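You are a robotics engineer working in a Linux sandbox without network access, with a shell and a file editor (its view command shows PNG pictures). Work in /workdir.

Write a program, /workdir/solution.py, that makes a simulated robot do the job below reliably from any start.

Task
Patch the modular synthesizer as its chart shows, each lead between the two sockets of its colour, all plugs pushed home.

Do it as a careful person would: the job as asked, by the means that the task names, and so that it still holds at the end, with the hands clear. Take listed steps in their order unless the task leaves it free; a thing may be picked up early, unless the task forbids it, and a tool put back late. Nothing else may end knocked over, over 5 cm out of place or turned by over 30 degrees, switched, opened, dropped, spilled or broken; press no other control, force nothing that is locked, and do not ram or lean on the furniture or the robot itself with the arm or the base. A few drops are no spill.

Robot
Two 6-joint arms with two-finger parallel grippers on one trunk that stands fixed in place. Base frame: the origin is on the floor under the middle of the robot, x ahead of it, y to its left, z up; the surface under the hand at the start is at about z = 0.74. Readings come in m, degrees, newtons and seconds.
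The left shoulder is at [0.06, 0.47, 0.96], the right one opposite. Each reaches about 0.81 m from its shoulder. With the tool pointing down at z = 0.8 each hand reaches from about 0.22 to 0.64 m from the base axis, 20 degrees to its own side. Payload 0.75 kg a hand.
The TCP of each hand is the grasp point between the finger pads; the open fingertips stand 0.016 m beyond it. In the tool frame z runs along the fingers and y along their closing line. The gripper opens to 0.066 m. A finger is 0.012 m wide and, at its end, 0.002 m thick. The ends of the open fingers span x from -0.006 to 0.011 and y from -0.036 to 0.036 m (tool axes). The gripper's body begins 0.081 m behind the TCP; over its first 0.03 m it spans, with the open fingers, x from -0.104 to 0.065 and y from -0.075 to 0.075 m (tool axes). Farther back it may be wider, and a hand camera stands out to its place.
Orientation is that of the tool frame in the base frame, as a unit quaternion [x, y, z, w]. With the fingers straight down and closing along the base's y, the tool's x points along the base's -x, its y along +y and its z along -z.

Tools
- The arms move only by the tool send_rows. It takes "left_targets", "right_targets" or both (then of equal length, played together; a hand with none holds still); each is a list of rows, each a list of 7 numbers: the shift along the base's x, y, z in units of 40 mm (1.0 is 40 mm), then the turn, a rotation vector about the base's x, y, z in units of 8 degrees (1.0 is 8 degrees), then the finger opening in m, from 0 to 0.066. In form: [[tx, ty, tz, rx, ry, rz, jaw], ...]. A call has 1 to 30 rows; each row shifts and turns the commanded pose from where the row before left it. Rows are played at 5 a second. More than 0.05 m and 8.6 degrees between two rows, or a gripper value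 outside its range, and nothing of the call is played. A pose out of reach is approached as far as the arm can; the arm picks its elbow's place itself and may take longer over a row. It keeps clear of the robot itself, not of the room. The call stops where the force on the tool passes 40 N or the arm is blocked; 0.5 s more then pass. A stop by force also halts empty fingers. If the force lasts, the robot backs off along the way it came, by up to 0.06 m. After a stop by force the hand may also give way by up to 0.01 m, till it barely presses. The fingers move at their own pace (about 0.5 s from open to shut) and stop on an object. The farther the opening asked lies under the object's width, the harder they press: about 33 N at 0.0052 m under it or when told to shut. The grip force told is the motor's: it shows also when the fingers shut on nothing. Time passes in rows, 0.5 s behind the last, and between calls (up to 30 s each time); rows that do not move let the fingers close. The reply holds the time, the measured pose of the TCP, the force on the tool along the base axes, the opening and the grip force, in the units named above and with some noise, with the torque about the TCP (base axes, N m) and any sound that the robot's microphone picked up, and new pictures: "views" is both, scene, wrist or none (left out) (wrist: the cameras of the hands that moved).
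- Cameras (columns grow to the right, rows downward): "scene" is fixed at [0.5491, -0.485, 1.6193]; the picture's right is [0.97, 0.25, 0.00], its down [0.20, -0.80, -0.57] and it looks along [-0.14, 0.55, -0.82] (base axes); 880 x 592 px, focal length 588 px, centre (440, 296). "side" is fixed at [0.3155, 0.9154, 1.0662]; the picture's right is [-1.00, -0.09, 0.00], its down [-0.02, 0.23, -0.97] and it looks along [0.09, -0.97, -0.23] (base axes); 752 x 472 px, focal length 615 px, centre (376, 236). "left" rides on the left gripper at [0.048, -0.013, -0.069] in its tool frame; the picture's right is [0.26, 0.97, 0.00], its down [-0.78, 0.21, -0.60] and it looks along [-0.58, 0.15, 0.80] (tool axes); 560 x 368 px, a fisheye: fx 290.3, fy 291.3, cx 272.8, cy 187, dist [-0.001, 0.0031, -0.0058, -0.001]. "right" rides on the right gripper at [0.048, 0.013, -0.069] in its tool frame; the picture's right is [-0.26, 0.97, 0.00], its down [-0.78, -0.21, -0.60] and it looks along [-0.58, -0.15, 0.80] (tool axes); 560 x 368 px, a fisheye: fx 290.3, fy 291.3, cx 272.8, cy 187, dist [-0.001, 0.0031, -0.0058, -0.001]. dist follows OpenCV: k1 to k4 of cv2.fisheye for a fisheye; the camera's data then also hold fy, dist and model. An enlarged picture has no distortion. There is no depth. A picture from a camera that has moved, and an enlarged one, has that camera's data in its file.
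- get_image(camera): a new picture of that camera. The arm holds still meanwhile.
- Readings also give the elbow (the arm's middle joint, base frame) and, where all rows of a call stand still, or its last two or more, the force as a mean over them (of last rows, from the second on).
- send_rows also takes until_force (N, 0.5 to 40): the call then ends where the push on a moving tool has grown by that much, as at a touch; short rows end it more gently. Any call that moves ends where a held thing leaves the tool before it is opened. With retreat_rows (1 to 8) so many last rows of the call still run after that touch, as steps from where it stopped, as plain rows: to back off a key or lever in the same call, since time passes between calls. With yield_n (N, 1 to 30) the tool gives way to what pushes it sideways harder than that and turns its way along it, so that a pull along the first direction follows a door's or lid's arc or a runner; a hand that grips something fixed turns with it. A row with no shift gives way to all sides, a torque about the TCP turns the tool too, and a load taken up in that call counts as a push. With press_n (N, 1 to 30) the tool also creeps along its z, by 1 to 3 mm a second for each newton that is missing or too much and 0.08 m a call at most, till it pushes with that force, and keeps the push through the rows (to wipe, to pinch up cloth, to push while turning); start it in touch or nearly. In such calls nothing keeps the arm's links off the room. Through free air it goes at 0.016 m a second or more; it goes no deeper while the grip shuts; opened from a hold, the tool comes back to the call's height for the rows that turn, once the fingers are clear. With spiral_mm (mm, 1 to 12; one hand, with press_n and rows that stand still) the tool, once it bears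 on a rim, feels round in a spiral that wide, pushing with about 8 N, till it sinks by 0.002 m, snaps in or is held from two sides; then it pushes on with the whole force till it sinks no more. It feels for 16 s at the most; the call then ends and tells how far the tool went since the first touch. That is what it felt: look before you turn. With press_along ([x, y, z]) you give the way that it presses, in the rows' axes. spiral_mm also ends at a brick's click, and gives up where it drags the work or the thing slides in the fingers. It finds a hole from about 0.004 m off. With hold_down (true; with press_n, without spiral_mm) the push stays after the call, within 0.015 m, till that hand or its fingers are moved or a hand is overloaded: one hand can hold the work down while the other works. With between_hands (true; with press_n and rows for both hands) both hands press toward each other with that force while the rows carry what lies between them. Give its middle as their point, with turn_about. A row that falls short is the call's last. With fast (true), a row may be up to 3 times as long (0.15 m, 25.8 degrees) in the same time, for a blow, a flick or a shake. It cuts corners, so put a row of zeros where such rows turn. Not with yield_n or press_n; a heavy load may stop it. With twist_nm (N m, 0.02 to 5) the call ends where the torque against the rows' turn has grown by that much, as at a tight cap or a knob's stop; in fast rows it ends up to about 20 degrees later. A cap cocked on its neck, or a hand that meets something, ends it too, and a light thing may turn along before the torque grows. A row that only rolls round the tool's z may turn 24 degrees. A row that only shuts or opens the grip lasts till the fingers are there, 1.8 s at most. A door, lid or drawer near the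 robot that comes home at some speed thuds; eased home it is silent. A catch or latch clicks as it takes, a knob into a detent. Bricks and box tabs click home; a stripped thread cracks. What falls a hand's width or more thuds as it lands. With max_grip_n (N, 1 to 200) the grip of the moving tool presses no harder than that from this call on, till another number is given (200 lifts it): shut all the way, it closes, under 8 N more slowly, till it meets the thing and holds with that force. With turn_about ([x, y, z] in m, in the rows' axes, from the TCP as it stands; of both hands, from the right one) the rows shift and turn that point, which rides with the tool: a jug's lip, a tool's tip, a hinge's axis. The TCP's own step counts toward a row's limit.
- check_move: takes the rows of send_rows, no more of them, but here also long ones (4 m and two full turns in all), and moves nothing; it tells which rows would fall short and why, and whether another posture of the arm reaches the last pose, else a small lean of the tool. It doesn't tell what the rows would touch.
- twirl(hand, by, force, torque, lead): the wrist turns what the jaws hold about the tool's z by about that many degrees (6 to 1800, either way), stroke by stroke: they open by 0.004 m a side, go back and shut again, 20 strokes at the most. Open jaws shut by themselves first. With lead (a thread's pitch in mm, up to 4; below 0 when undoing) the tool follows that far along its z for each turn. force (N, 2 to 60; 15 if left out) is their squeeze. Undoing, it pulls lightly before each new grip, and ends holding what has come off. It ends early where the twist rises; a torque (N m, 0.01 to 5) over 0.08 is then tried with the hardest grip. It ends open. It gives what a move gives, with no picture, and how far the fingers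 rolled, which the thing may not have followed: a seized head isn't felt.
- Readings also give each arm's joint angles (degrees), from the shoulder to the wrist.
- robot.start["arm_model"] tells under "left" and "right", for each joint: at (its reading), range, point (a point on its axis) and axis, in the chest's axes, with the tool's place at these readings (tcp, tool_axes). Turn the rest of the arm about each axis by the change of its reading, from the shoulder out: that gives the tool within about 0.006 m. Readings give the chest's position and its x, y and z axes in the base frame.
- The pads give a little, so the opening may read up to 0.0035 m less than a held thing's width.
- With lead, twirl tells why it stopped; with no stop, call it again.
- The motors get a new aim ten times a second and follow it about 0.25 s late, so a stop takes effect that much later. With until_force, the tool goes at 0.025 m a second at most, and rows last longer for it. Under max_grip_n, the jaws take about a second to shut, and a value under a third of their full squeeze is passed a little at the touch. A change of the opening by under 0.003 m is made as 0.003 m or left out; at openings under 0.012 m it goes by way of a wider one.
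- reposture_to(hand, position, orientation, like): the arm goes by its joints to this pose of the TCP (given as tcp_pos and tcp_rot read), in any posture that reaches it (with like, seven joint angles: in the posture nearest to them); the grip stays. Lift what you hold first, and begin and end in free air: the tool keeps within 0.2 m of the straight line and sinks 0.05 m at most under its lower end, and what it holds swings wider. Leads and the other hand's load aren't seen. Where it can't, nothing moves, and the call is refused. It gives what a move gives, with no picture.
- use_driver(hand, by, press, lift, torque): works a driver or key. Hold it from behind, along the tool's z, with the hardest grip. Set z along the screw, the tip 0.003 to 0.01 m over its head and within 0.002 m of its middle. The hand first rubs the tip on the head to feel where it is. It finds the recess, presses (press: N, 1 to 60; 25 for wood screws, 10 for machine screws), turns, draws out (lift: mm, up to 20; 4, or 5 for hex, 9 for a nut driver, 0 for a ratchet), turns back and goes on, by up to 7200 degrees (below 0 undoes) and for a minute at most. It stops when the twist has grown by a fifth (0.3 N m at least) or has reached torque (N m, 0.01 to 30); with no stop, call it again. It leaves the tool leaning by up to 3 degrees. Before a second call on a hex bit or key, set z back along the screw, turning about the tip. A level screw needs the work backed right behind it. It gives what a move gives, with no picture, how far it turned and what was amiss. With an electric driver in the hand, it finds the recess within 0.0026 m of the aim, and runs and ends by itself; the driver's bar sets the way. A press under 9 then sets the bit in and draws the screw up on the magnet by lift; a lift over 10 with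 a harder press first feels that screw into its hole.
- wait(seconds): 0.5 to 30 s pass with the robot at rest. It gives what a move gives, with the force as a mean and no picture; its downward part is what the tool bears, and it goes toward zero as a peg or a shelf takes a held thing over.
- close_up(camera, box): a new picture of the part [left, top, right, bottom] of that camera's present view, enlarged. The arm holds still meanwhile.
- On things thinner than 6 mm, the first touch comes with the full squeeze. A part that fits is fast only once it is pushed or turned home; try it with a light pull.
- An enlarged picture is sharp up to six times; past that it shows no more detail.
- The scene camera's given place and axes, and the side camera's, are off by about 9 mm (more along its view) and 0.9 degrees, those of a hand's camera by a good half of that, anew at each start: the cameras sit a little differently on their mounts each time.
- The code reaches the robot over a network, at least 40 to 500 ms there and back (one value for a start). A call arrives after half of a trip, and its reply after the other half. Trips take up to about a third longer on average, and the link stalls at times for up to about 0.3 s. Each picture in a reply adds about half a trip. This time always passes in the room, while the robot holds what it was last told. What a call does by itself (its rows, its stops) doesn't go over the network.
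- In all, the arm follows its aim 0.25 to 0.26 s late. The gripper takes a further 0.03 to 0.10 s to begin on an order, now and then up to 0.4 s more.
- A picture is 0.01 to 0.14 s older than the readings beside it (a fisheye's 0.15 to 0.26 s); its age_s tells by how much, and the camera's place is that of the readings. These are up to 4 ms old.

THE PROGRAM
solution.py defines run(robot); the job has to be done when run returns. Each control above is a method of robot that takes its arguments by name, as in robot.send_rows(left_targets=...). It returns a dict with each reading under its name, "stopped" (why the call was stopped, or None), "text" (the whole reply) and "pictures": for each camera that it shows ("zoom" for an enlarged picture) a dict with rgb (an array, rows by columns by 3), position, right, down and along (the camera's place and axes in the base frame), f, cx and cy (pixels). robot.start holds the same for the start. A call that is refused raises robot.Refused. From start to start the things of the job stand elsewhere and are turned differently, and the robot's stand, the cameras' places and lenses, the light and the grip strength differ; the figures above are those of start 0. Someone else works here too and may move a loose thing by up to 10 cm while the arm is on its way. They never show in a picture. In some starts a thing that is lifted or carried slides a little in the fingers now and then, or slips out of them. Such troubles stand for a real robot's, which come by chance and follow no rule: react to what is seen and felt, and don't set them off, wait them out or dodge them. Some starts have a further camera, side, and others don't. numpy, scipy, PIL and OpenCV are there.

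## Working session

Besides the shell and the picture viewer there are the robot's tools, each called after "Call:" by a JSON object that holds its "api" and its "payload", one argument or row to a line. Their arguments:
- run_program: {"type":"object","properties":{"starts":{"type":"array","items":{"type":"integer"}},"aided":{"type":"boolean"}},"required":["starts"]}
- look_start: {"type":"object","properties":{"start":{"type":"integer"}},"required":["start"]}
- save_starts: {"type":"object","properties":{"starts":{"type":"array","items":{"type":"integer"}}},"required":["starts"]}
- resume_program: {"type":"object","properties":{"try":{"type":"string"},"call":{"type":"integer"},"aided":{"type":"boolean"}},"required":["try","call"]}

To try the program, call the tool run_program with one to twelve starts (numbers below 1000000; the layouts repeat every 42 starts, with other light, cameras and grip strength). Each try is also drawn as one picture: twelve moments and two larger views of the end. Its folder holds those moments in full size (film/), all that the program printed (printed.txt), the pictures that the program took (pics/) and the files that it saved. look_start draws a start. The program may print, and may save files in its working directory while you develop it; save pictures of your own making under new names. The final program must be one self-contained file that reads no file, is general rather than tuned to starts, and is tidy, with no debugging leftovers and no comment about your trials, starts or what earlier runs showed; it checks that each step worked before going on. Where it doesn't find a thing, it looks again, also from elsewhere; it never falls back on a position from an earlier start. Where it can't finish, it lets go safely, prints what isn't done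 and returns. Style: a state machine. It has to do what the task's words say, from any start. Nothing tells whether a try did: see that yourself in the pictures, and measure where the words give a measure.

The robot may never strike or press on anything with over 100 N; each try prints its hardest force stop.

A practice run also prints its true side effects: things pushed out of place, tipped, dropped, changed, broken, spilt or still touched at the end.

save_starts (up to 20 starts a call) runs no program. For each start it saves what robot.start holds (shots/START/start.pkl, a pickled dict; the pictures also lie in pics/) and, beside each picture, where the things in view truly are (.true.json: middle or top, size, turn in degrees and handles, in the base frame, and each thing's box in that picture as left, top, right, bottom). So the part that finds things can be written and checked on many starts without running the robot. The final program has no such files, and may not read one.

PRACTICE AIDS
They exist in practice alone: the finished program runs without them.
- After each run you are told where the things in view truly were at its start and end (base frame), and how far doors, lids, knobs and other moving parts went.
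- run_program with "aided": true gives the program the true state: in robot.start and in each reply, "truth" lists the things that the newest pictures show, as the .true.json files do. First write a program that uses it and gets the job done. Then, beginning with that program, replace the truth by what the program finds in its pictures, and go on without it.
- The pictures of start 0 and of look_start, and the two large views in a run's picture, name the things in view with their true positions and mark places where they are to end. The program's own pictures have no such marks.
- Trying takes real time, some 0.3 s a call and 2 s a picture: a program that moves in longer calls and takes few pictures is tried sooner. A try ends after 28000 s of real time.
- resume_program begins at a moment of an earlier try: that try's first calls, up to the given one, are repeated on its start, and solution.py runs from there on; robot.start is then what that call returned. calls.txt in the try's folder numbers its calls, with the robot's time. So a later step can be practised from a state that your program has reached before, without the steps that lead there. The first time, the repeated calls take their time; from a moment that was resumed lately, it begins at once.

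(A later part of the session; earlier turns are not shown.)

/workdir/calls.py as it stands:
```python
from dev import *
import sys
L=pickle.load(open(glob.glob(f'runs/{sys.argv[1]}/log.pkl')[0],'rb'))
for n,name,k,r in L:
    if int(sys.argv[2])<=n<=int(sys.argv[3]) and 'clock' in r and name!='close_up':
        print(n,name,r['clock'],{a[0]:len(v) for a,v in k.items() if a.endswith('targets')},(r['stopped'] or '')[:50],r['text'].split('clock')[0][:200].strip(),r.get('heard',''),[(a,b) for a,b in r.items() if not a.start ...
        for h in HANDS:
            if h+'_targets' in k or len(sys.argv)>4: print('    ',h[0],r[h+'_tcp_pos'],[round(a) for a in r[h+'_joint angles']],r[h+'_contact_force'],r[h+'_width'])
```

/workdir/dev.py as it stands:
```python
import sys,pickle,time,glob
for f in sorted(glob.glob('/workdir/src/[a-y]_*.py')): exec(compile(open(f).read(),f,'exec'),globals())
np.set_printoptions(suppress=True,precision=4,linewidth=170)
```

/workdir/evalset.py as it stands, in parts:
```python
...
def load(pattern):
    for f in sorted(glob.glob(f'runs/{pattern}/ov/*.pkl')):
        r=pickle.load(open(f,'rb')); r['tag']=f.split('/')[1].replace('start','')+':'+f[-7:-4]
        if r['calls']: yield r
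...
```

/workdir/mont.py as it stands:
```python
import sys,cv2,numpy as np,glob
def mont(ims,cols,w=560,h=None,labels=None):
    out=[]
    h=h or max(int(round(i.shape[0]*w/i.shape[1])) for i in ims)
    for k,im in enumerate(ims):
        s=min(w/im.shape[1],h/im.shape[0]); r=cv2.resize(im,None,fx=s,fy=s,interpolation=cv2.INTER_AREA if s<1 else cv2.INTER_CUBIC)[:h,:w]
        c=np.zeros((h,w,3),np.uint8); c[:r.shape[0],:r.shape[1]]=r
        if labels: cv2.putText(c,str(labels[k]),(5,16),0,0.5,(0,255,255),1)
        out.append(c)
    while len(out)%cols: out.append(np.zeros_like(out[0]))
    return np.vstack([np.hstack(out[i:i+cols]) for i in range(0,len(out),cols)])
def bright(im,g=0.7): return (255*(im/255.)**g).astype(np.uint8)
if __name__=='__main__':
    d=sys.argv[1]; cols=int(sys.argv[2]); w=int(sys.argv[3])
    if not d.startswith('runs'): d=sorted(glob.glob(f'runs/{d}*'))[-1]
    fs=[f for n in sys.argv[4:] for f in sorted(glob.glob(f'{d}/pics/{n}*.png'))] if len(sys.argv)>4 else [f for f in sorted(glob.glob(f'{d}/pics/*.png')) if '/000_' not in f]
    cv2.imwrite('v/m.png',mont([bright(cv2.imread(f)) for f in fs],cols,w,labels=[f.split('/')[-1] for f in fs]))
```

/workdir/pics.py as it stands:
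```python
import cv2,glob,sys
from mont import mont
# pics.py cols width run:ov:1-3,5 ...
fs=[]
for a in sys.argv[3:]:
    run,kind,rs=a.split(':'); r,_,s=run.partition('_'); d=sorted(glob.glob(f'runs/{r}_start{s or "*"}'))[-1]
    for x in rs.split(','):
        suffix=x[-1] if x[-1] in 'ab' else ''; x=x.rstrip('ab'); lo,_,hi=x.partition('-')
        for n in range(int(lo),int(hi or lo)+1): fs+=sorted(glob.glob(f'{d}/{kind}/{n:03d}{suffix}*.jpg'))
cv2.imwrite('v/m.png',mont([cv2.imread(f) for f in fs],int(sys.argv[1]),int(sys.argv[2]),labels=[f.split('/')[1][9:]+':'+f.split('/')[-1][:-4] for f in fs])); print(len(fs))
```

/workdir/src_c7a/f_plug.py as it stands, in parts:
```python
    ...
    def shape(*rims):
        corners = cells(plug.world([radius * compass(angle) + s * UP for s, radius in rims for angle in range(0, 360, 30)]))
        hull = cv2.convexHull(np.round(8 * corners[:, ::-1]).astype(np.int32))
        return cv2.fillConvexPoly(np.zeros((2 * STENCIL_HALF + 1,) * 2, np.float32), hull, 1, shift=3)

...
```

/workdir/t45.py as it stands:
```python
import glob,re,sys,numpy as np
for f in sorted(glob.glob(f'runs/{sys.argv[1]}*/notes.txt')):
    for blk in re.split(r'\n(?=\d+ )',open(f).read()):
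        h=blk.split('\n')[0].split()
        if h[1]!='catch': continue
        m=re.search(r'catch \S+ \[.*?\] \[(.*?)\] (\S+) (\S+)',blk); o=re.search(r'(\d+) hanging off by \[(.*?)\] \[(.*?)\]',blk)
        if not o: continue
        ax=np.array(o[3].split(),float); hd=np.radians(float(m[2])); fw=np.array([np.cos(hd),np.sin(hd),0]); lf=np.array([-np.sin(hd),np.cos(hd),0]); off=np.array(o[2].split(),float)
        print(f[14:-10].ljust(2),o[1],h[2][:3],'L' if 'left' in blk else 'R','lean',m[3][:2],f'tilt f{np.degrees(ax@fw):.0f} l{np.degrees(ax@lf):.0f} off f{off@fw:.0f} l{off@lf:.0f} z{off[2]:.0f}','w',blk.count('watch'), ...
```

View /workdir/v/m.png

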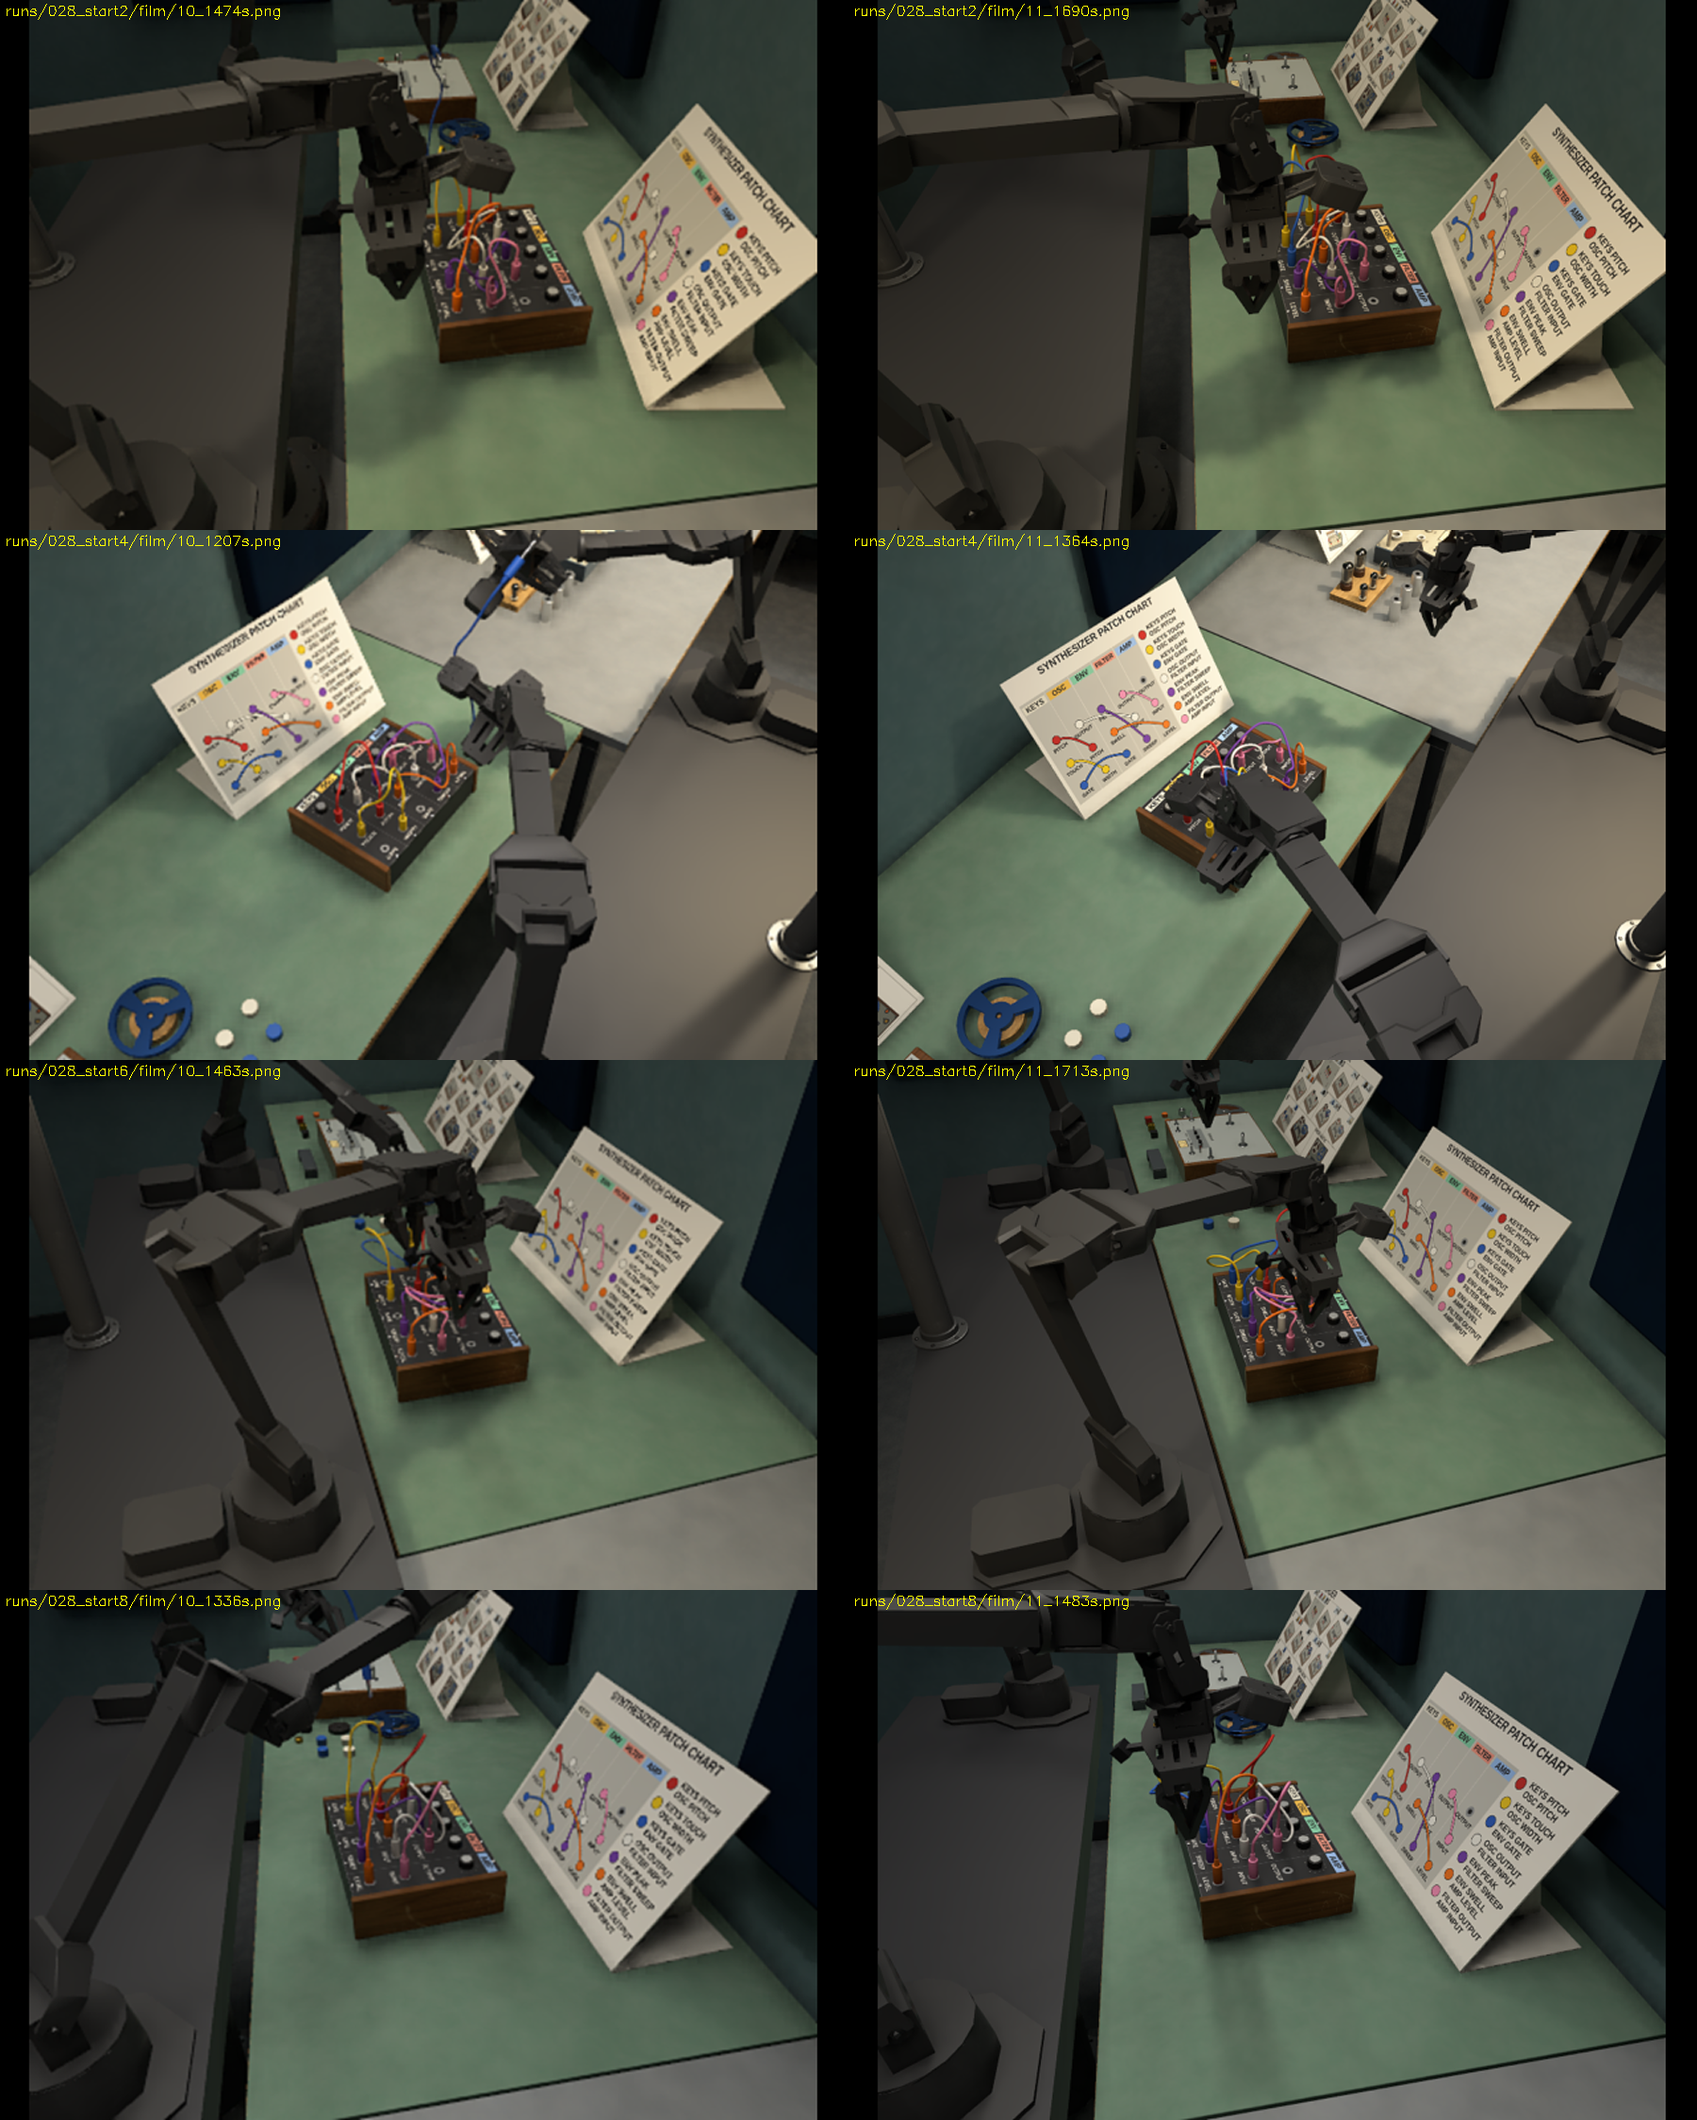

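```bash
cd /workdir && tail -c 1500 runs/028_start8/printed.txt; echo; python3 pics.py 4 460 028_8:ov:305-307,325-327 028_8:pk:309a,309b,317a,317b 028_6:pk:319a,319b
```

```text
catch: the right hand does not get at the barrel
catch: the right hand does not get at the barrel
push_home: the plug is not home
push_home: the plug is not home
hand_over: stopped in row 13 (left hand): the force on the tool passed its limit at 40 N (the readings are from after the stop); the commanded pose is now the measured one
insert: the left hand did not arrive
find_hole: the socket cannot be seen
All leads are patched.
seated 14 setbacks 7

11
```

View /workdir/v/m.png

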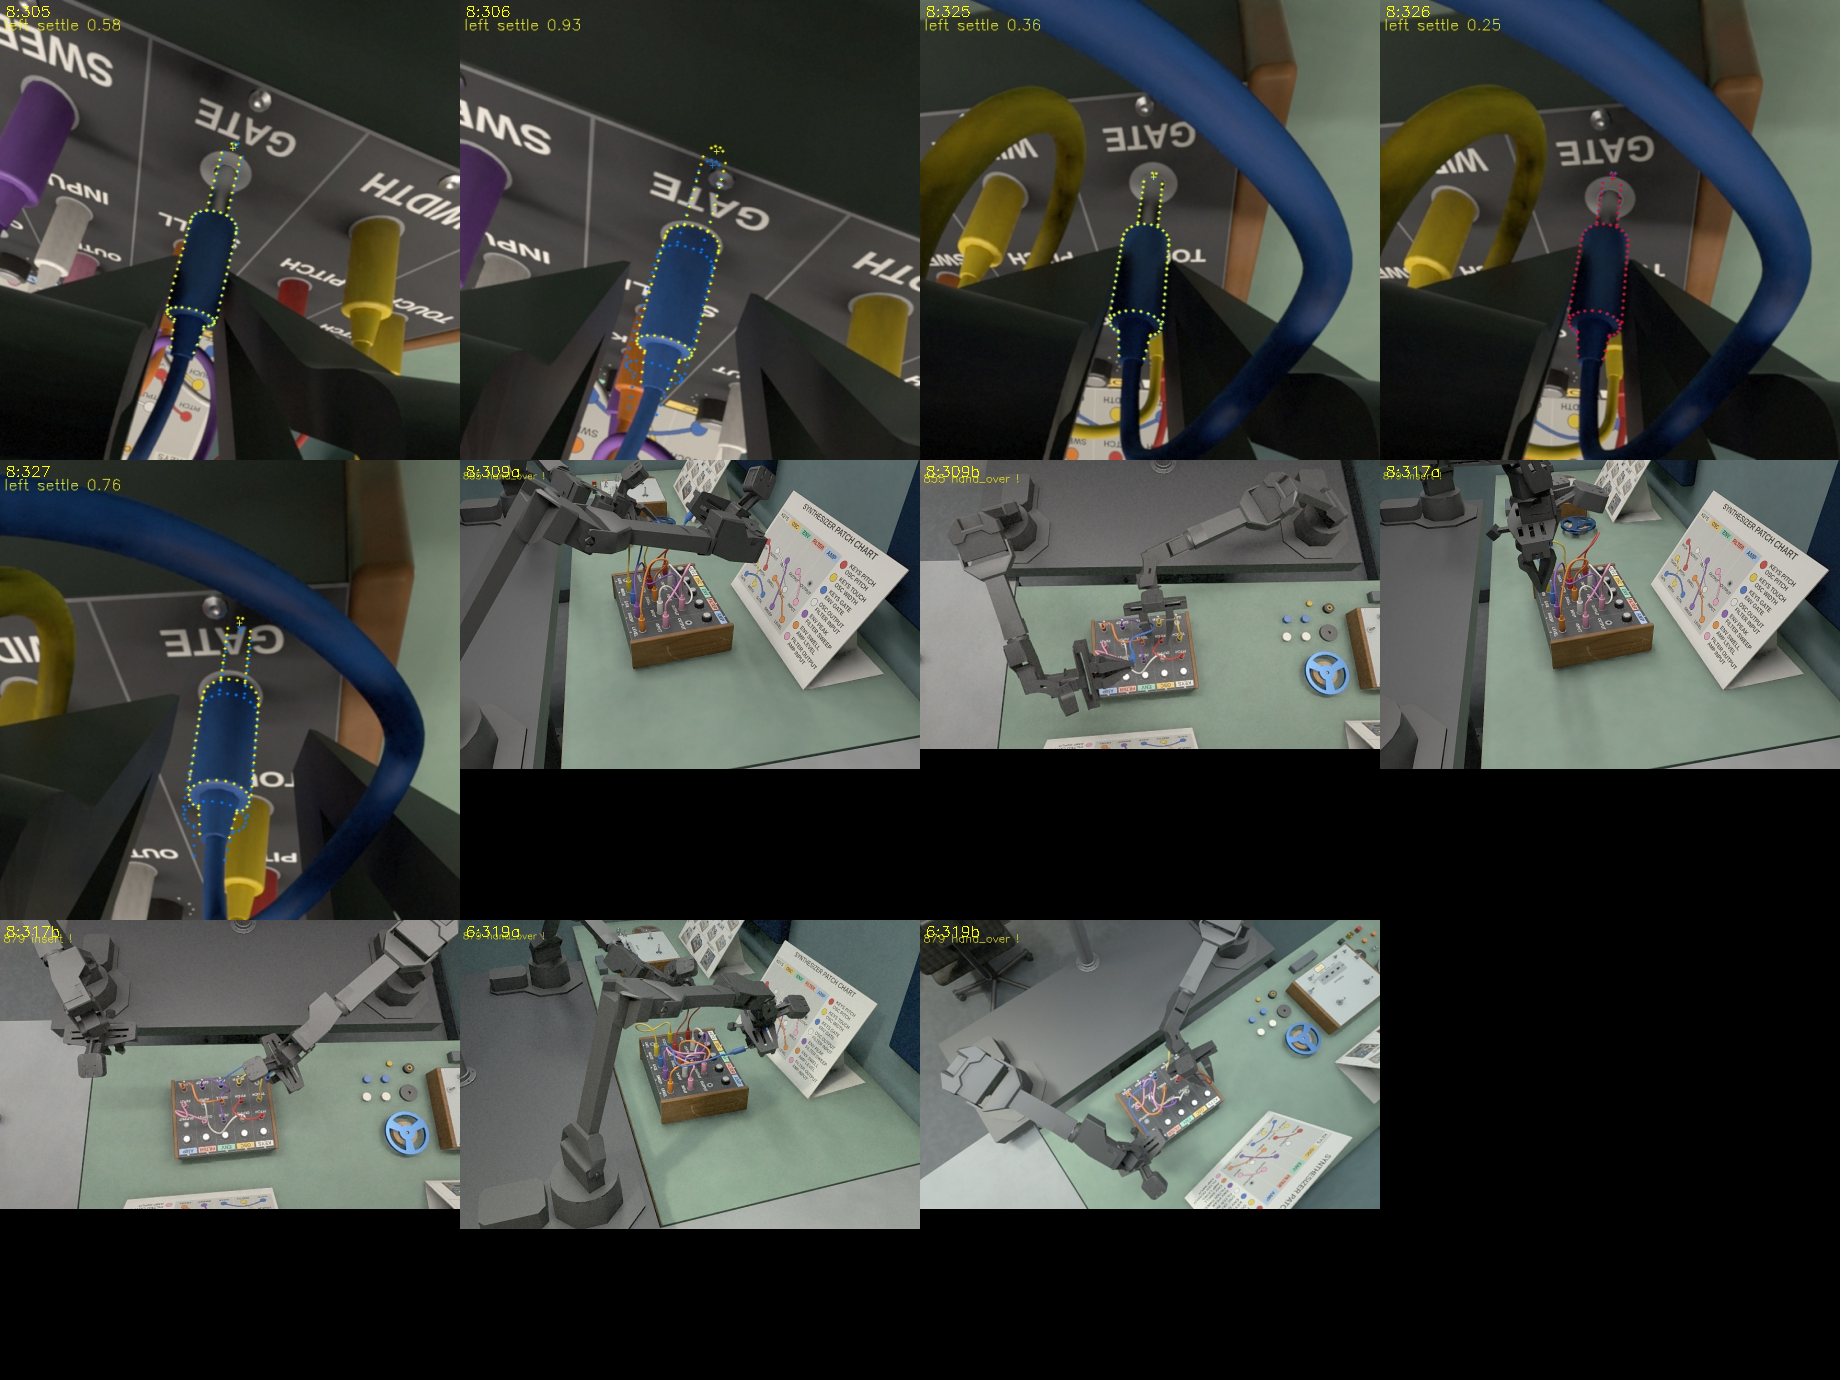

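```bash
cd /workdir && python3 - <<'EOF'
import cv2
from mont import mont
ims=[]
for f,box in (('8/pk/309a',(0.1,0.0,0.7,0.7)),('8/pk/309b',(0.15,0.2,0.7,0.95)),('6/pk/319a',(0.2,0,0.8,0.7)),('6/pk/319b',(0.3,0.3,0.85,0.95))):
    im=cv2.imread(f'runs/028_start{f}.jpg'); h,w=im.shape[:2]; print(im.shape)
    ims.append(im[int(box[1]*h):int(box[3]*h),int(box[0]*w):int(box[2]*w)])
cv2.imwrite('v/m.png',mont(ims,2,800))
EOF
python3 calls.py 028_start8 846 858 both | cut -c1-130; python3 calls.py 028_start6 870 882 both | cut -c1-130
```

```text
(592, 880, 3)
(472, 752, 3)
(592, 880, 3)
(472, 752, 3)
846 send_rows 1378.7 {'l': 1}    []
     l [0.3578, -0.0885, 0.8412] [73, 58, 0, 47, -43, 66, 96] [-0.5, 6.3, -0.4] 0.0258
     r [0.5638, -0.1441, 1.0295] [15, 42, 0, 76, 107, 79, -80] [-1.0, -0.3, 0.6] 0.0048
847 send_rows 1380.0 {'l': 4}    []
     l [0.3355, -0.09, 0.859] [75, 55, 0, 49, -43, 68, 97] [7.0, -23.5, -5.6] 0.0258
     r [0.5638, -0.1441, 1.0293] [15, 42, 0, 76, 107, 79, -80] [-1.1, 0.1, 1.3] 0.0048
849 send_rows 1381.4 {'l': 3}    []
     l [0.3365, -0.0911, 0.8785] [75, 54, 0, 47, -42, 70, 95] [0.3, 0.0, -5.7] 0.0258
     r [0.5638, -0.1442, 1.0292] [15, 42, 0, 76, 107, 79, -80] [-1.1, -0.7, 1.4] 0.0048
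850 send_rows 1382.5 {'l': 3}    []
     l [0.3366, -0.0902, 0.8982] [75, 53, 0, 45, -41, 72, 93] [0.8, -1.9, -6.2] 0.0258
     r [0.5641, -0.1442, 1.0289] [15, 42, 0, 76, 107, 79, -80] [-0.5, -0.3, 0.6] 0.0048
851 send_rows 1383.7 {'l': 3}    []
     l [0.337, -0.0897, 0.9214] [75, 52, 0, 44, -41, 74, 91] [1.0, 1.1, -5.0] 0.0258
     r [0.5641, -0.1442, 1.0288] [15, 42, 0, 76, 107, 79, -80] [-1.6, -0.9, 1.8] 0.0048
855 send_rows 1389.8 {'r': 27, 'l': 27} stopped in row 13 (left hand): the force on the to   [('stops so far', '1, the hardest at 
     l [0.4361, -0.0385, 0.9779] [69, 49, 0, 47, -62, 74, 85] [-4.3, 10.3, -4.3] 0.0288
     r [0.5273, -0.1111, 1.0664] [18, 38, 0, 72, 97, 80, -73] [3.4, 1.2, 2.9] 0.0048
858 send_rows 1391.3 {'l': 1}    [('stops so far', '1, the hardest at 40 N')]
     l [0.4358, -0.0392, 0.9788] [69, 49, 0, 47, -62, 74, 85] [-5.5, 12.7, -2.9] 0.0258
     r [0.5277, -0.1119, 1.0666] [18, 38, 0, 72, 97, 80, -73] [-2.2, -1.5, 2.5] 0.0048
870 send_rows 1608.7 {'l': 1}    [('stops so far', '1, the hardest at 40 N')]
     l [0.3148, -0.0596, 0.8452] [74, 47, 0, 64, -35, 61, 90] [2.0, -6.8, -0.3] 0.0256
     r [0.4992, -0.1637, 0.9954] [33, 16, 0, 86, 8, 48, 14] [2.7, 0.8, 0.4] 0.0048
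871 send_rows 1610.2 {'l': 4}    [('stops so far', '1, the hardest at 40 N')]
     l [0.2963, -0.0564, 0.8634] [76, 44, 0, 66, -35, 64, 90] [4.8, -17.7, -4.7] 0.0256
     r [0.4992, -0.1637, 0.9954] [33, 16, 0, 86, 8, 48, 14] [1.7, 0.8, 0.0] 0.0048
873 send_rows 1612.0 {'l': 3}    [('stops so far', '1, the hardest at 40 N')]
     l [0.297, -0.0556, 0.8809] [76, 43, 0, 64, -34, 66, 88] [1.2, -4.4, -5.6] 0.0256
     r [0.4992, -0.1638, 0.9954] [33, 16, 0, 86, 8, 48, 14] [2.3, 1.5, -0.3] 0.0048
874 send_rows 1613.3 {'l': 3}    [('stops so far', '1, the hardest at 40 N')]
     l [0.2961, -0.0574, 0.9008] [76, 42, 0, 62, -33, 68, 86] [1.6, -8.1, -5.3] 0.0256
     r [0.4991, -0.1638, 0.9954] [33, 16, 0, 86, 8, 48, 14] [1.8, 1.2, -0.8] 0.0048
875 send_rows 1614.7 {'l': 3}    [('stops so far', '1, the hardest at 40 N')]
     l [0.2964, -0.0569, 0.9236] [76, 40, 0, 61, -33, 71, 84] [0.4, -1.6, -6.1] 0.0256
     r [0.4991, -0.1639, 0.9954] [33, 16, 0, 86, 8, 48, 14] [1.9, 2.1, -0.5] 0.0048
879 send_rows 1622.2 {'r': 20, 'l': 20} stopped in row 13 (left hand): the force on the to   [('stops so far', '2, the hardest at 
     l [0.4402, 0.0308, 0.9533] [65, 38, 0, 71, -61, 68, 66] [-4.8, 7.2, -0.2] 0.0284
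     r [0.4974, -0.2122, 0.9484] [24, 19, 0, 89, 20, 54, 16] [2.5, 1.3, -0.1] 0.0048
882 send_rows 1624.5 {'l': 1}    [('stops so far', '2, the hardest at 40 N')]
     l [0.4408, 0.0299, 0.9566] [65, 38, 0, 70, -60, 68, 66] [-3.1, 7.2, -0.8] 0.0252
     r [0.4973, -0.2121, 0.9484] [24, 19, 0, 89, 20, 54, 16] [5.1, 2.0, 0.1] 0.0048
```

View /workdir/v/m.png

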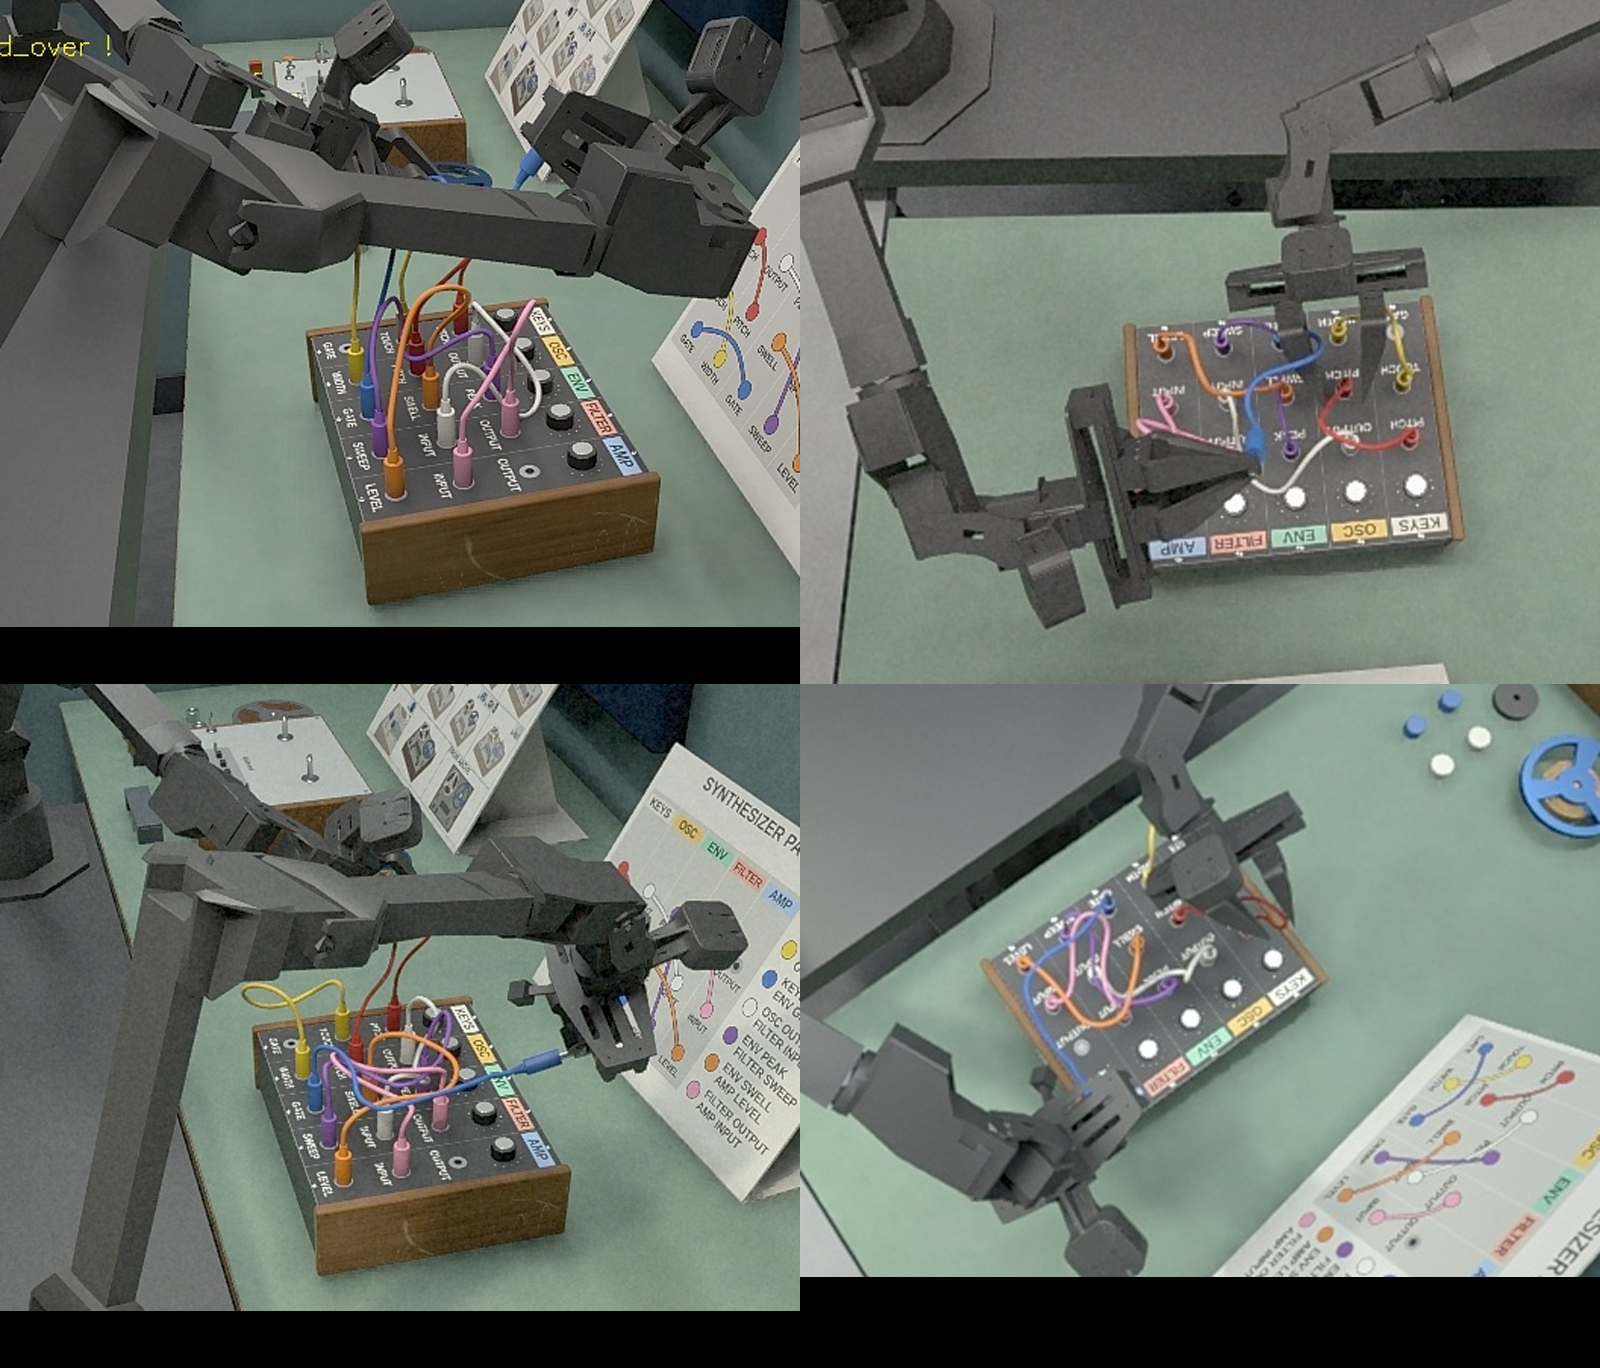

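```bash
cd /workdir && python3 t45.py 028 | cut -c1-150 | head -70; python3 calls.py 028_start4 290 300 both | cut -c1-130; python3 calls.py 028_start6 483 490 | cut -c1-130
```

```text
16 17 pin R lean 24 tilt f-4 l-2 off f-0 l-19 z8 w 3 (2 -0 0) 22.4 
16 61 pur L lean 30 tilt f2 l-6 off f23 l0 z10 w 3 (3 -2 -0) (1 -1 1) FAIL
16 128 whi L lean 34 tilt f-1 l-4 off f2 l11 z18 w 3 (2 -2 3) (-1 2 -1) 33.2 
16 210 whi L lean 34 tilt f12 l5 off f6 l26 z11 w 3 (4 -0 -1) (-1 -2 0) 36.2 
16 252 ora R lean 30 tilt f6 l0 off f-3 l2 z9 w 3 (-0 -0 -2) (1 -0 -2) 30.7 
16 305 red L lean 24 tilt f0 l-5 off f1 l1 z-0 w 3 (-4 -6 3) (2 2 2) (3 3 -4) 26.2 
16 344 yel L lean 24 tilt f1 l6 off f12 l7 z0 w 3 (8 3 -1) (5 0 0) (2 1 -1) 24.8 
16 389 blu L lean 30 tilt f-2 l-7 off f21 l-8 z8 w 3 (1 3 -0) 29.8 
2  19 pur R lean 24 tilt f1 l-6 off f20 l-11 z-2 w 3 (8 -1 -1) (8 2 -0) (8 6 0) FAIL
2  27 pur R lean 24 tilt f1 l-6 off f18 l-21 z-1 w 3 (8 1 -1) (3 2 1) (3 2 -0) 23.6 
2  69 whi R lean 34 tilt f7 l0 off f35 l-9 z-0 w 3 (3 -4 -1) (2 3 -1) (1 1 0) 32.1 
2  114 pin R lean 27 tilt f-2 l-5 off f14 l-12 z17 w 3 (1 2 2) (2 -0 0) 25.2 
2  162 ora R lean 27 tilt f-6 l-4 off f14 l-14 z-4 w 4 (-1 -1 3) (4 0 1) (-1 0 -2) 26.6 
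2  197 red L lean 24 tilt f-3 l-4 off f10 l7 z14 w 5 (8 8 -2) (1 3 1) (-8 -0 -1) FAIL
2  207 red L lean 24 tilt f-0 l-12 off f15 l-28 z0 w 5 (7 -10 4) (5 4 -2) (1 2 -4) 26.3 
2  248 yel L lean 24 tilt f2 l5 off f1 l4 z1 w 3 (14 2 -2) (9 2 -2) (13 -3 -2) FAIL
2  256 yel L lean 24 tilt f6 l4 off f-8 l-2 z-2 w 3 (7 1 -4) (5 -1 -3) (7 -1 -4) FAIL
2  264 yel L lean 24 tilt f-1 l4 off f-3 l-9 z6 w 3 (4 -0 -2) (1 -0 -1) 25.8 
2  306 blu L lean 30 tilt f-4 l-4 off f12 l-8 z10 w 3 (1 2 1) 31.6 
4  22 pin L lean 27 tilt f5 l-1 off f29 l5 z-12 w 3 (2 3 -1) 27.1 
4  60 pur L lean 24 tilt f0 l-6 off f13 l-2 z10 w 3 (3 3 -0) (2 2 -0) (1 1 0) 26.5 
4  102 whi L lean 27 tilt f-6 l0 off f5 l16 z12 w 3 (3 1 1) (-1 0 -0) 26.9 
4  135 ora L lean 24 tilt f-4 l4 off f14 l21 z4 w 3 (1 1 3) (1 1 3) (1 1 2) 22.2 
4  173 red L lean 24 tilt f1 l-6 off f2 l3 z6 w 4 (-3 -10 14) (4 14 -10) (-2 -1 -0) 26.8 
4  207 yel L lean 24 tilt f-3 l4 off f7 l23 z-5 w 3 (2 -1 -0) 21.2 
4  243 blu L lean 30 tilt f-3 l-5 off f5 l9 z1 w 3 (0 4 2) (2 1 -0) 28.7 
6  16 whi L lean 30 tilt f-2 l3 off f-17 l-4 z4 w 3 (4 1 -2) (-1 -0 1) 32.3 
6  55 pur R lean 24 tilt f3 l5 off f-6 l2 z6 w 3 (5 2 -1) (6 -2 -1) (7 -1 -2) FAIL
6  63 pur R lean 24 tilt f-3 l5 off f-4 l-1 z9 w 4 (-1 -5 1) (-4 2 -4) (-3 -2 -2) 25.0 
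6  98 pin R lean 27 tilt f-3 l-8 off f-1 l-11 z7 w 3 (3 1 3) (2 -0 -0) 27.1 
6  140 ora R lean 24 tilt f-6 l0 off f-5 l2 z8 w 3 (1 -3 0) 23.3 
6  182 red L lean 24 tilt f4 l-3 off f23 l5 z4 w 3 (6 6 -1) (8 4 -3) (8 4 -3) FAIL
6  190 red L lean 24 tilt f5 l-1 off f8 l17 z-8 w 3 (6 0 -1) (6 2 -1) (7 1 -2) FAIL
6  198 red L lean 24 tilt f1 l-5 off f18 l7 z7 w 4 (6 4 4) (8 2 0) (6 4 -0) FAIL
6  207 red L lean 24 tilt f0 l-7 off f8 l-9 z-5 w 4 (2 10 -2) (-0 1 -3) (2 2 -2) 15.9 
6  247 yel L lean 24 tilt f-3 l-2 off f6 l12 z-1 w 3 (8 4 2) (6 3 -1) (2 -0 2) FAIL
6  255 yel L lean 24 tilt f-3 l-6 off f-2 l-18 z1 w 3 (3 1 -2) (2 3 -1) 25.2 
6  304 blu L lean 30 tilt f-5 l3 off f-16 l23 z-0 w 3 (-1 -2 1) 33.4 
7  16 pin R lean 24 tilt f2 l-5 off f7 l6 z12 w 3 (8 -2 -1) (3 -2 -1) (4 1 0) 25.0 
7  66 whi L lean 24 tilt f-1 l6 off f11 l2 z5 w 3 (3 -0 3) (2 0 1) 24.7 
7  110 pur L lean 27 tilt f3 l-2 off f23 l8 z10 w 3 (5 2 -3) (2 10 -4) (-3 10 -3) FAIL
7  118 pur L lean 27 tilt f-0 l-5 off f16 l1 z7 w 3 (5 1 -2) (4 1 -0) (1 -0 1) 28.1 
7  152 ora L lean 30 tilt f4 l3 off f14 l-1 z3 w 3 (1 1 2) 28.6 
7  193 red L lean 24 tilt f4 l-4 off f7 l1 z5 w 4 (4 6 -1) (-1 4 -2) (-4 2 2) 27.4 
7  237 yel L lean 24 tilt f2 l6 off f-2 l6 z0 w 3 (10 0 -4) (7 1 -4) (8 -0 -2) FAIL
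7  245 yel L lean 24 tilt f3 l6 off f-8 l12 z3 w 3 (11 -3 -6) (8 -2 -4) (11 -5 -4) FAIL
7  253 yel L lean 24 tilt f3 l5 off f-1 l4 z-11 w 5 (11 -2 -4) (11 -7 -2) (8 -4 -3) FAIL
7  263 yel R lean 24 tilt f7 l12 off f34 l29 z10 w 0 FAIL
8  24 whi R lean 24 tilt f4 l4 off f12 l-12 z-6 w 4 (10 -2 -4) (6 -2 -3) (9 -5 -5) FAIL
8  33 whi R lean 24 tilt f4 l4 off f12 l-7 z18 w 3 (8 -4 -2) (5 -2 -2) (8 -6 -5) FAIL
8  41 whi R lean 24 tilt f3 l6 off f8 l-7 z-2 w 3 (10 1 -4) (0 -1 1) 24.4 
8  85 pur R lean 27 tilt f-5 l0 off f-31 l-10 z-0 w 3 (-2 2 -0) (1 -1 -2) 27.6 
8  122 pin R lean 27 tilt f-0 l-5 off f2 l-7 z6 w 3 (2 2 4) (0 -0 -0) 27.5 
8  164 ora R lean 24 tilt f-5 l2 off f8 l-12 z12 w 3 (-1 -1 0) 23.2 
8  203 red L lean 24 tilt f-2 l-5 off f-6 l11 z10 w 3 (4 1 -1) (-1 -1 1) 32.4 
8  247 yel R lean 27 tilt f-6 l1 off f8 l-11 z16 w 3 (2 -2 0) 25.9 
8  294 blu L lean 34 tilt f5 l-1 off f18 l22 z-0 w 3 (-0 2 2) 39.6 
290 send_rows 531.7 {'l': 2}    []
     l [0.3481, -0.1013, 0.8679] [58, 50, 0, 53, 21, 56, -4] [-9.7, 14.7, 0.7] 0.0127
     r [0.2432, -0.061, 1.1122] [62, 24, 0, 47, 9, 112, 83] [3.5, 7.1, 1.9] 0.0049
291 send_rows 533.9 {'l': 8}    []
     l [0.3014, -0.0152, 0.9325] [57, 25, 0, 85, 23, 49, -8] [7.9, -13.8, -1.5] 0.0127
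     r [0.2431, -0.061, 1.1126] [62, 24, 0, 47, 9, 112, 83] [2.8, 5.3, 1.9] 0.0049
293 send_rows 540.7 {'l': 23, 'r': 23}    []
     l [0.3854, -0.0414, 1.0073] [59, 28, 0, 67, -6, 50, -9] [3.3, -5.7, -4.1] 0.0126
     r [0.2869, -0.0615, 1.0897] [54, 20, 0, 60, 18, 97, 78] [0.4, 1.4, 4.7] 0.0049
296 send_rows 548.1 {'l': 16, 'r': 16}    []
     l [0.5146, 0.026, 1.1616] [42, 28, 0, 44, 11, 57, -30] [-12.1, 10.4, -6.9] 0.0126
     r [0.3392, -0.078, 1.1572] [47, 12, 0, 60, 19, 86, 33] [0.4, 1.8, 5.4] 0.0049
297 send_rows 552.1 {'l': 16, 'r': 16}    []
     l [0.4911, 0.0193, 0.9286] [39, 47, 0, 46, 24, 70, -52] [-8.1, 7.0, -0.2] 0.0126
     r [0.2767, -0.0519, 0.9463] [46, 24, 0, 87, 43, 75, 11] [-0.8, -1.4, 2.4] 0.0049
299 send_rows 554.1 {'l': 4}    []
     l [0.4968, 0.0174, 0.8947] [40, 50, 0, 47, 23, 66, -54] [-4.3, 4.3, 2.3] 0.0126
     r [0.2765, -0.0519, 0.9459] [46, 24, 0, 87, 43, 75, 11] [-1.4, -1.2, 1.9] 0.0049
484 send_rows 905.2 {'l': 3}    []
     l [0.2896, 0.1553, 0.7562] [53, 31, 0, 110, 2, 41, -74] [-6.4, 8.1, 10.0] 0.0252
486 send_rows 906.7 {'l': 2} stopped in row 1 (left hand): the force on the too   [('stops so far', '1, the hardest at 40 N')]
     l [0.2892, 0.1555, 0.7563] [53, 31, 0, 110, 2, 41, -74] [-3.0, 3.4, -0.8] 0.0176
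489 send_rows 908.6 {'l': 1}    [('stops so far', '1, the hardest at 40 N')]
     l [0.2898, 0.1543, 0.7562] [53, 31, 0, 110, 2, 41, -74] [3.5, -5.0, -1.4] 0.0256
490 send_rows 910.1 {'l': 4}    [('stops so far', '1, the hardest at 40 N')]
     l [0.29, 0.1556, 0.7852] [53, 27, 0, 109, 2, 46, -74] [-0.1, -0.2, -7.9] 0.0256
```

```bash
cd /workdir && python3 - <<'EOF'
from dev import *
for s,ns in ((4,(293,)),(8,(877,878,879))):
    L=pickle.load(open(f'runs/028_start{s}/log.pkl','rb'))
    for n,name,k,r in L:
        if n in ns:
            print(n,name,repr(r['text'][:700])); 
            for a,v in k.items():
                if 'targets' in a: print(a,np.array(v)[:,:3].sum(0)*40,len(v))
EOF
grep -n -B3 -A8 '^!! 293' runs/028_start4/notes.txt | cut -c1-120;  grep -n -B16 -A8 '^!! 879' runs/028_start8/notes.txt | cut -c1-120
```

```text
293 send_rows 'clock: 540.7\nleft_tcp_pos: [0.3854, -0.0414, 1.0073]\nleft_tcp_rot: [0.548, 0.78, -0.085, 0.289]\nleft_contact_force: [3.3, -5.7, -4.1]\nleft_ft_torque: [0.13, 0.12, 0.0]\nleft_width: 0.0126\nleft_gripper_force: 31.0\nleft_joint angles: [59.0, 28.0, 0.0, 67.0, -5.7, 50.3, -8.8]\nleft_elbow: [0.1601, 0.3039, 1.1969]\nright_tcp_pos: [0.2869, -0.0615, 1.0897]\nright_tcp_rot: [0.184, 0.97, 0.095, -0.125]\nright_contact_force: [0.4, 1.4, 4.7]\nright_ft_torque: [-0.1, 0.19, 0.06]\nright_width: 0.0049\nright_gripper_force: 30.9\nright_joint angles: [53.5, 19.6, 0.0, 59.5, 17.8, 96.9, 77.7]\nright_elbow: [0.153, -0.3442, 1.223]\nright hand out of reach, approached as far as the arm can: row 11 (row 11: the arm woul'
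left_targets [195.4537  29.7779 -10.9401] 23
right_targets [  74.6217    6.3858 -197.6095] 23
877 send_rows 'clock: 1421.4\nleft_tcp_pos: [0.432, -0.0338, 1.0177]\nleft_tcp_rot: [0.795, 0.235, 0.55, 0.099]\nleft_contact_force: [0.0, -3.8, 0.1]\nleft_mean force: [0.12, -3.21, 0.12]\nleft_ft_torque: [-0.04, 0.04, 0.08]\nleft_width: 0.0126\nleft_gripper_force: 26.5\nleft_joint angles: [70.3, 46.4, 0.0, 49.7, -68.8, 75.3, -62.8]\nleft_elbow: [0.1472, 0.2271, 1.124]\nright_tcp_pos: [0.3315, -0.3228, 1.033]\nright_tcp_rot: [-0.003, 0.999, 0.024, 0.045]\nright_contact_force: [8.5, 4.5, 1.4]\nright_mean force: [7.87, 3.61, 2.51]\nright_ft_torque: [0.01, 0.23, 0.0]\nright_width: 0.0258\nright_gripper_force: 0.1\nright_joint angles: [28.5, -13.0, 0.0, 109.5, 0.0, 77.7, 28.1]\nright_elbow: [0.052, -0.4749, 1.2659]\nright joints'
right_targets [-177.5893 -247.5882  -16.5935] 21
878 send_rows 'clock: 1426.8\nleft_tcp_pos: [0.3581, 0.0762, 0.9384]\nleft_tcp_rot: [0.793, 0.56, 0.237, 0.042]\nleft_contact_force: [8.9, -30.0, -6.5]\nleft_mean force: [9.02, -29.89, -6.55]\nleft_ft_torque: [0.22, -0.1, 0.28]\nleft_width: 0.0126\nleft_gripper_force: 27.2\nleft_joint angles: [63.8, 28.2, 0.0, 77.5, -28.9, 75.7, -38.1]\nleft_elbow: [0.146, 0.296, 1.196]\nright_tcp_pos: [0.3311, -0.3229, 1.0329]\nright_tcp_rot: [-0.003, 0.999, 0.024, 0.045]\nright_contact_force: [7.1, 2.6, 1.5]\nright_mean force: [6.45, 2.82, 1.57]\nright_ft_torque: [0.06, 0.17, 0.0]\nright_width: 0.0258\nright_gripper_force: 0.1\nright_joint angles: [28.5, -13.1, 0.0, 109.6, -0.1, 77.7, 28.2]\nright_elbow: [0.0509, -0.475, 1.2659]\nleft join'
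left_targets [-60.1098 124.6186 -77.752 ] 19
879 send_rows 'clock: 1431.2\nleft_tcp_pos: [0.3706, 0.045, 0.9331]\nleft_tcp_rot: [0.525, 0.838, -0.075, 0.131]\nleft_contact_force: [8.7, -12.2, -0.8]\nleft_mean force: [9.07, -11.98, -0.88]\nleft_ft_torque: [0.31, 0.12, -0.08]\nleft_width: 0.0126\nleft_gripper_force: 27.3\nleft_joint angles: [52.8, 24.7, 0.0, 81.5, 3.2, 56.7, -12.8]\nleft_elbow: [0.1689, 0.3269, 1.2079]\nright_tcp_pos: [0.331, -0.323, 1.0332]\nright_tcp_rot: [-0.003, 0.999, 0.024, 0.045]\nright_contact_force: [5.7, 1.8, 1.3]\nright_mean force: [5.63, 2.77, 1.04]\nright_ft_torque: [0.02, 0.13, 0.02]\nright_width: 0.0258\nright_gripper_force: 0.1\nright_joint angles: [28.5, -13.1, 0.0, 109.6, -0.1, 77.7, 28.2]\nright_elbow: [0.0509, -0.475, 1.2659]\nleft jo'
left_targets [ -5.7445 -51.5602  -8.2699] 19
196-   108 held left [15.0 0.2 27.7] 26.9 0.43 12.7
197-292 insert white t=534 real=776
198-   108 insert (3, 1) 0.0 heading -65.4 [-179 -82.8 116]
199:!! 293 insert: the left hand did not arrive
200-295 recover white t=541 real=787
201-295 insert white t=541 real=787
202-   109 insert (3, 1) 0.0 heading -89.2 [-215 -71.7 138]
203-   110 held left [15.0 0.2 28.0] 26.7 0.36 12.6
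204-298 find_hole white t=552 real=802
205-   111 held left [15.0 0.1 27.8] 26.6 0.45 12.6
206-   111 tip [1.7 1.2 15.2] rings 2.0 panel [-1.3 1.0 2.8]
207-   112 held left [15.0 0.1 27.7] 26.4 0.28 12.6
610-   308 held right [17.7 -0.2 11.8] -95.7 0.94 4.8
611-   308 pass 0.0 [388 -17.0 1086] [0.74 0.25 0.63]
612-!! 855 hand_over: stopped in row 13 (left hand): the force on the tool passed its limit at 40 N (the readings are fr
613-857 recover blue t=1390 real=1861
614-859 hand_over blue t=1393 real=1866
615-   310 held right [17.6 0.0 12.0] -96.0 0.68 4.8
616-   310 pass 0.0 [459 -19.2 1013] [0.96 0.26 -0.03]
617-   311 seen off by [2.8 3.9 -3.4] 2.5
618-   312 take 20.0 [5.5 2.1 -19.8] 0.71
619-   313 take 0.0 [3.5 1.8 -2.5] 0.55
620-   314 take 0.0 [3.9 0.6 -3.3] 0.64
621-   315 take 0.0 [3.7 1.7 -3.1] 0.63
622-   315 width 12.8
623-   316 held left [5.6 0.2 29.5] 19.4 0.38 12.6
624-876 insert blue t=1416 real=1915
625-   316 insert (0, 2) 0.0 heading -67.1 [-161 93.9 189]
626:!! 879 insert: the left hand did not arrive
627-881 recover blue t=1431 real=1947
628-883 insert blue t=1434 real=1952
629-   317 insert (0, 2) 0.0 heading -42.1 [-25.1 148 208]
630-   318 held left [5.9 0.3 28.7] 22.2 0.26 12.6
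631-886 find_hole blue t=1439 real=1965
632-   319 held left [5.7 0.2 28.9] 22.3 0.23 12.6
633-   319 tip [-1.0 1.9 17.1] rings 0.1 panel [0.00 0.00 0.00]
634-   320 held left [5.8 0.3 29.1] 22.8 0.33 12.6
```

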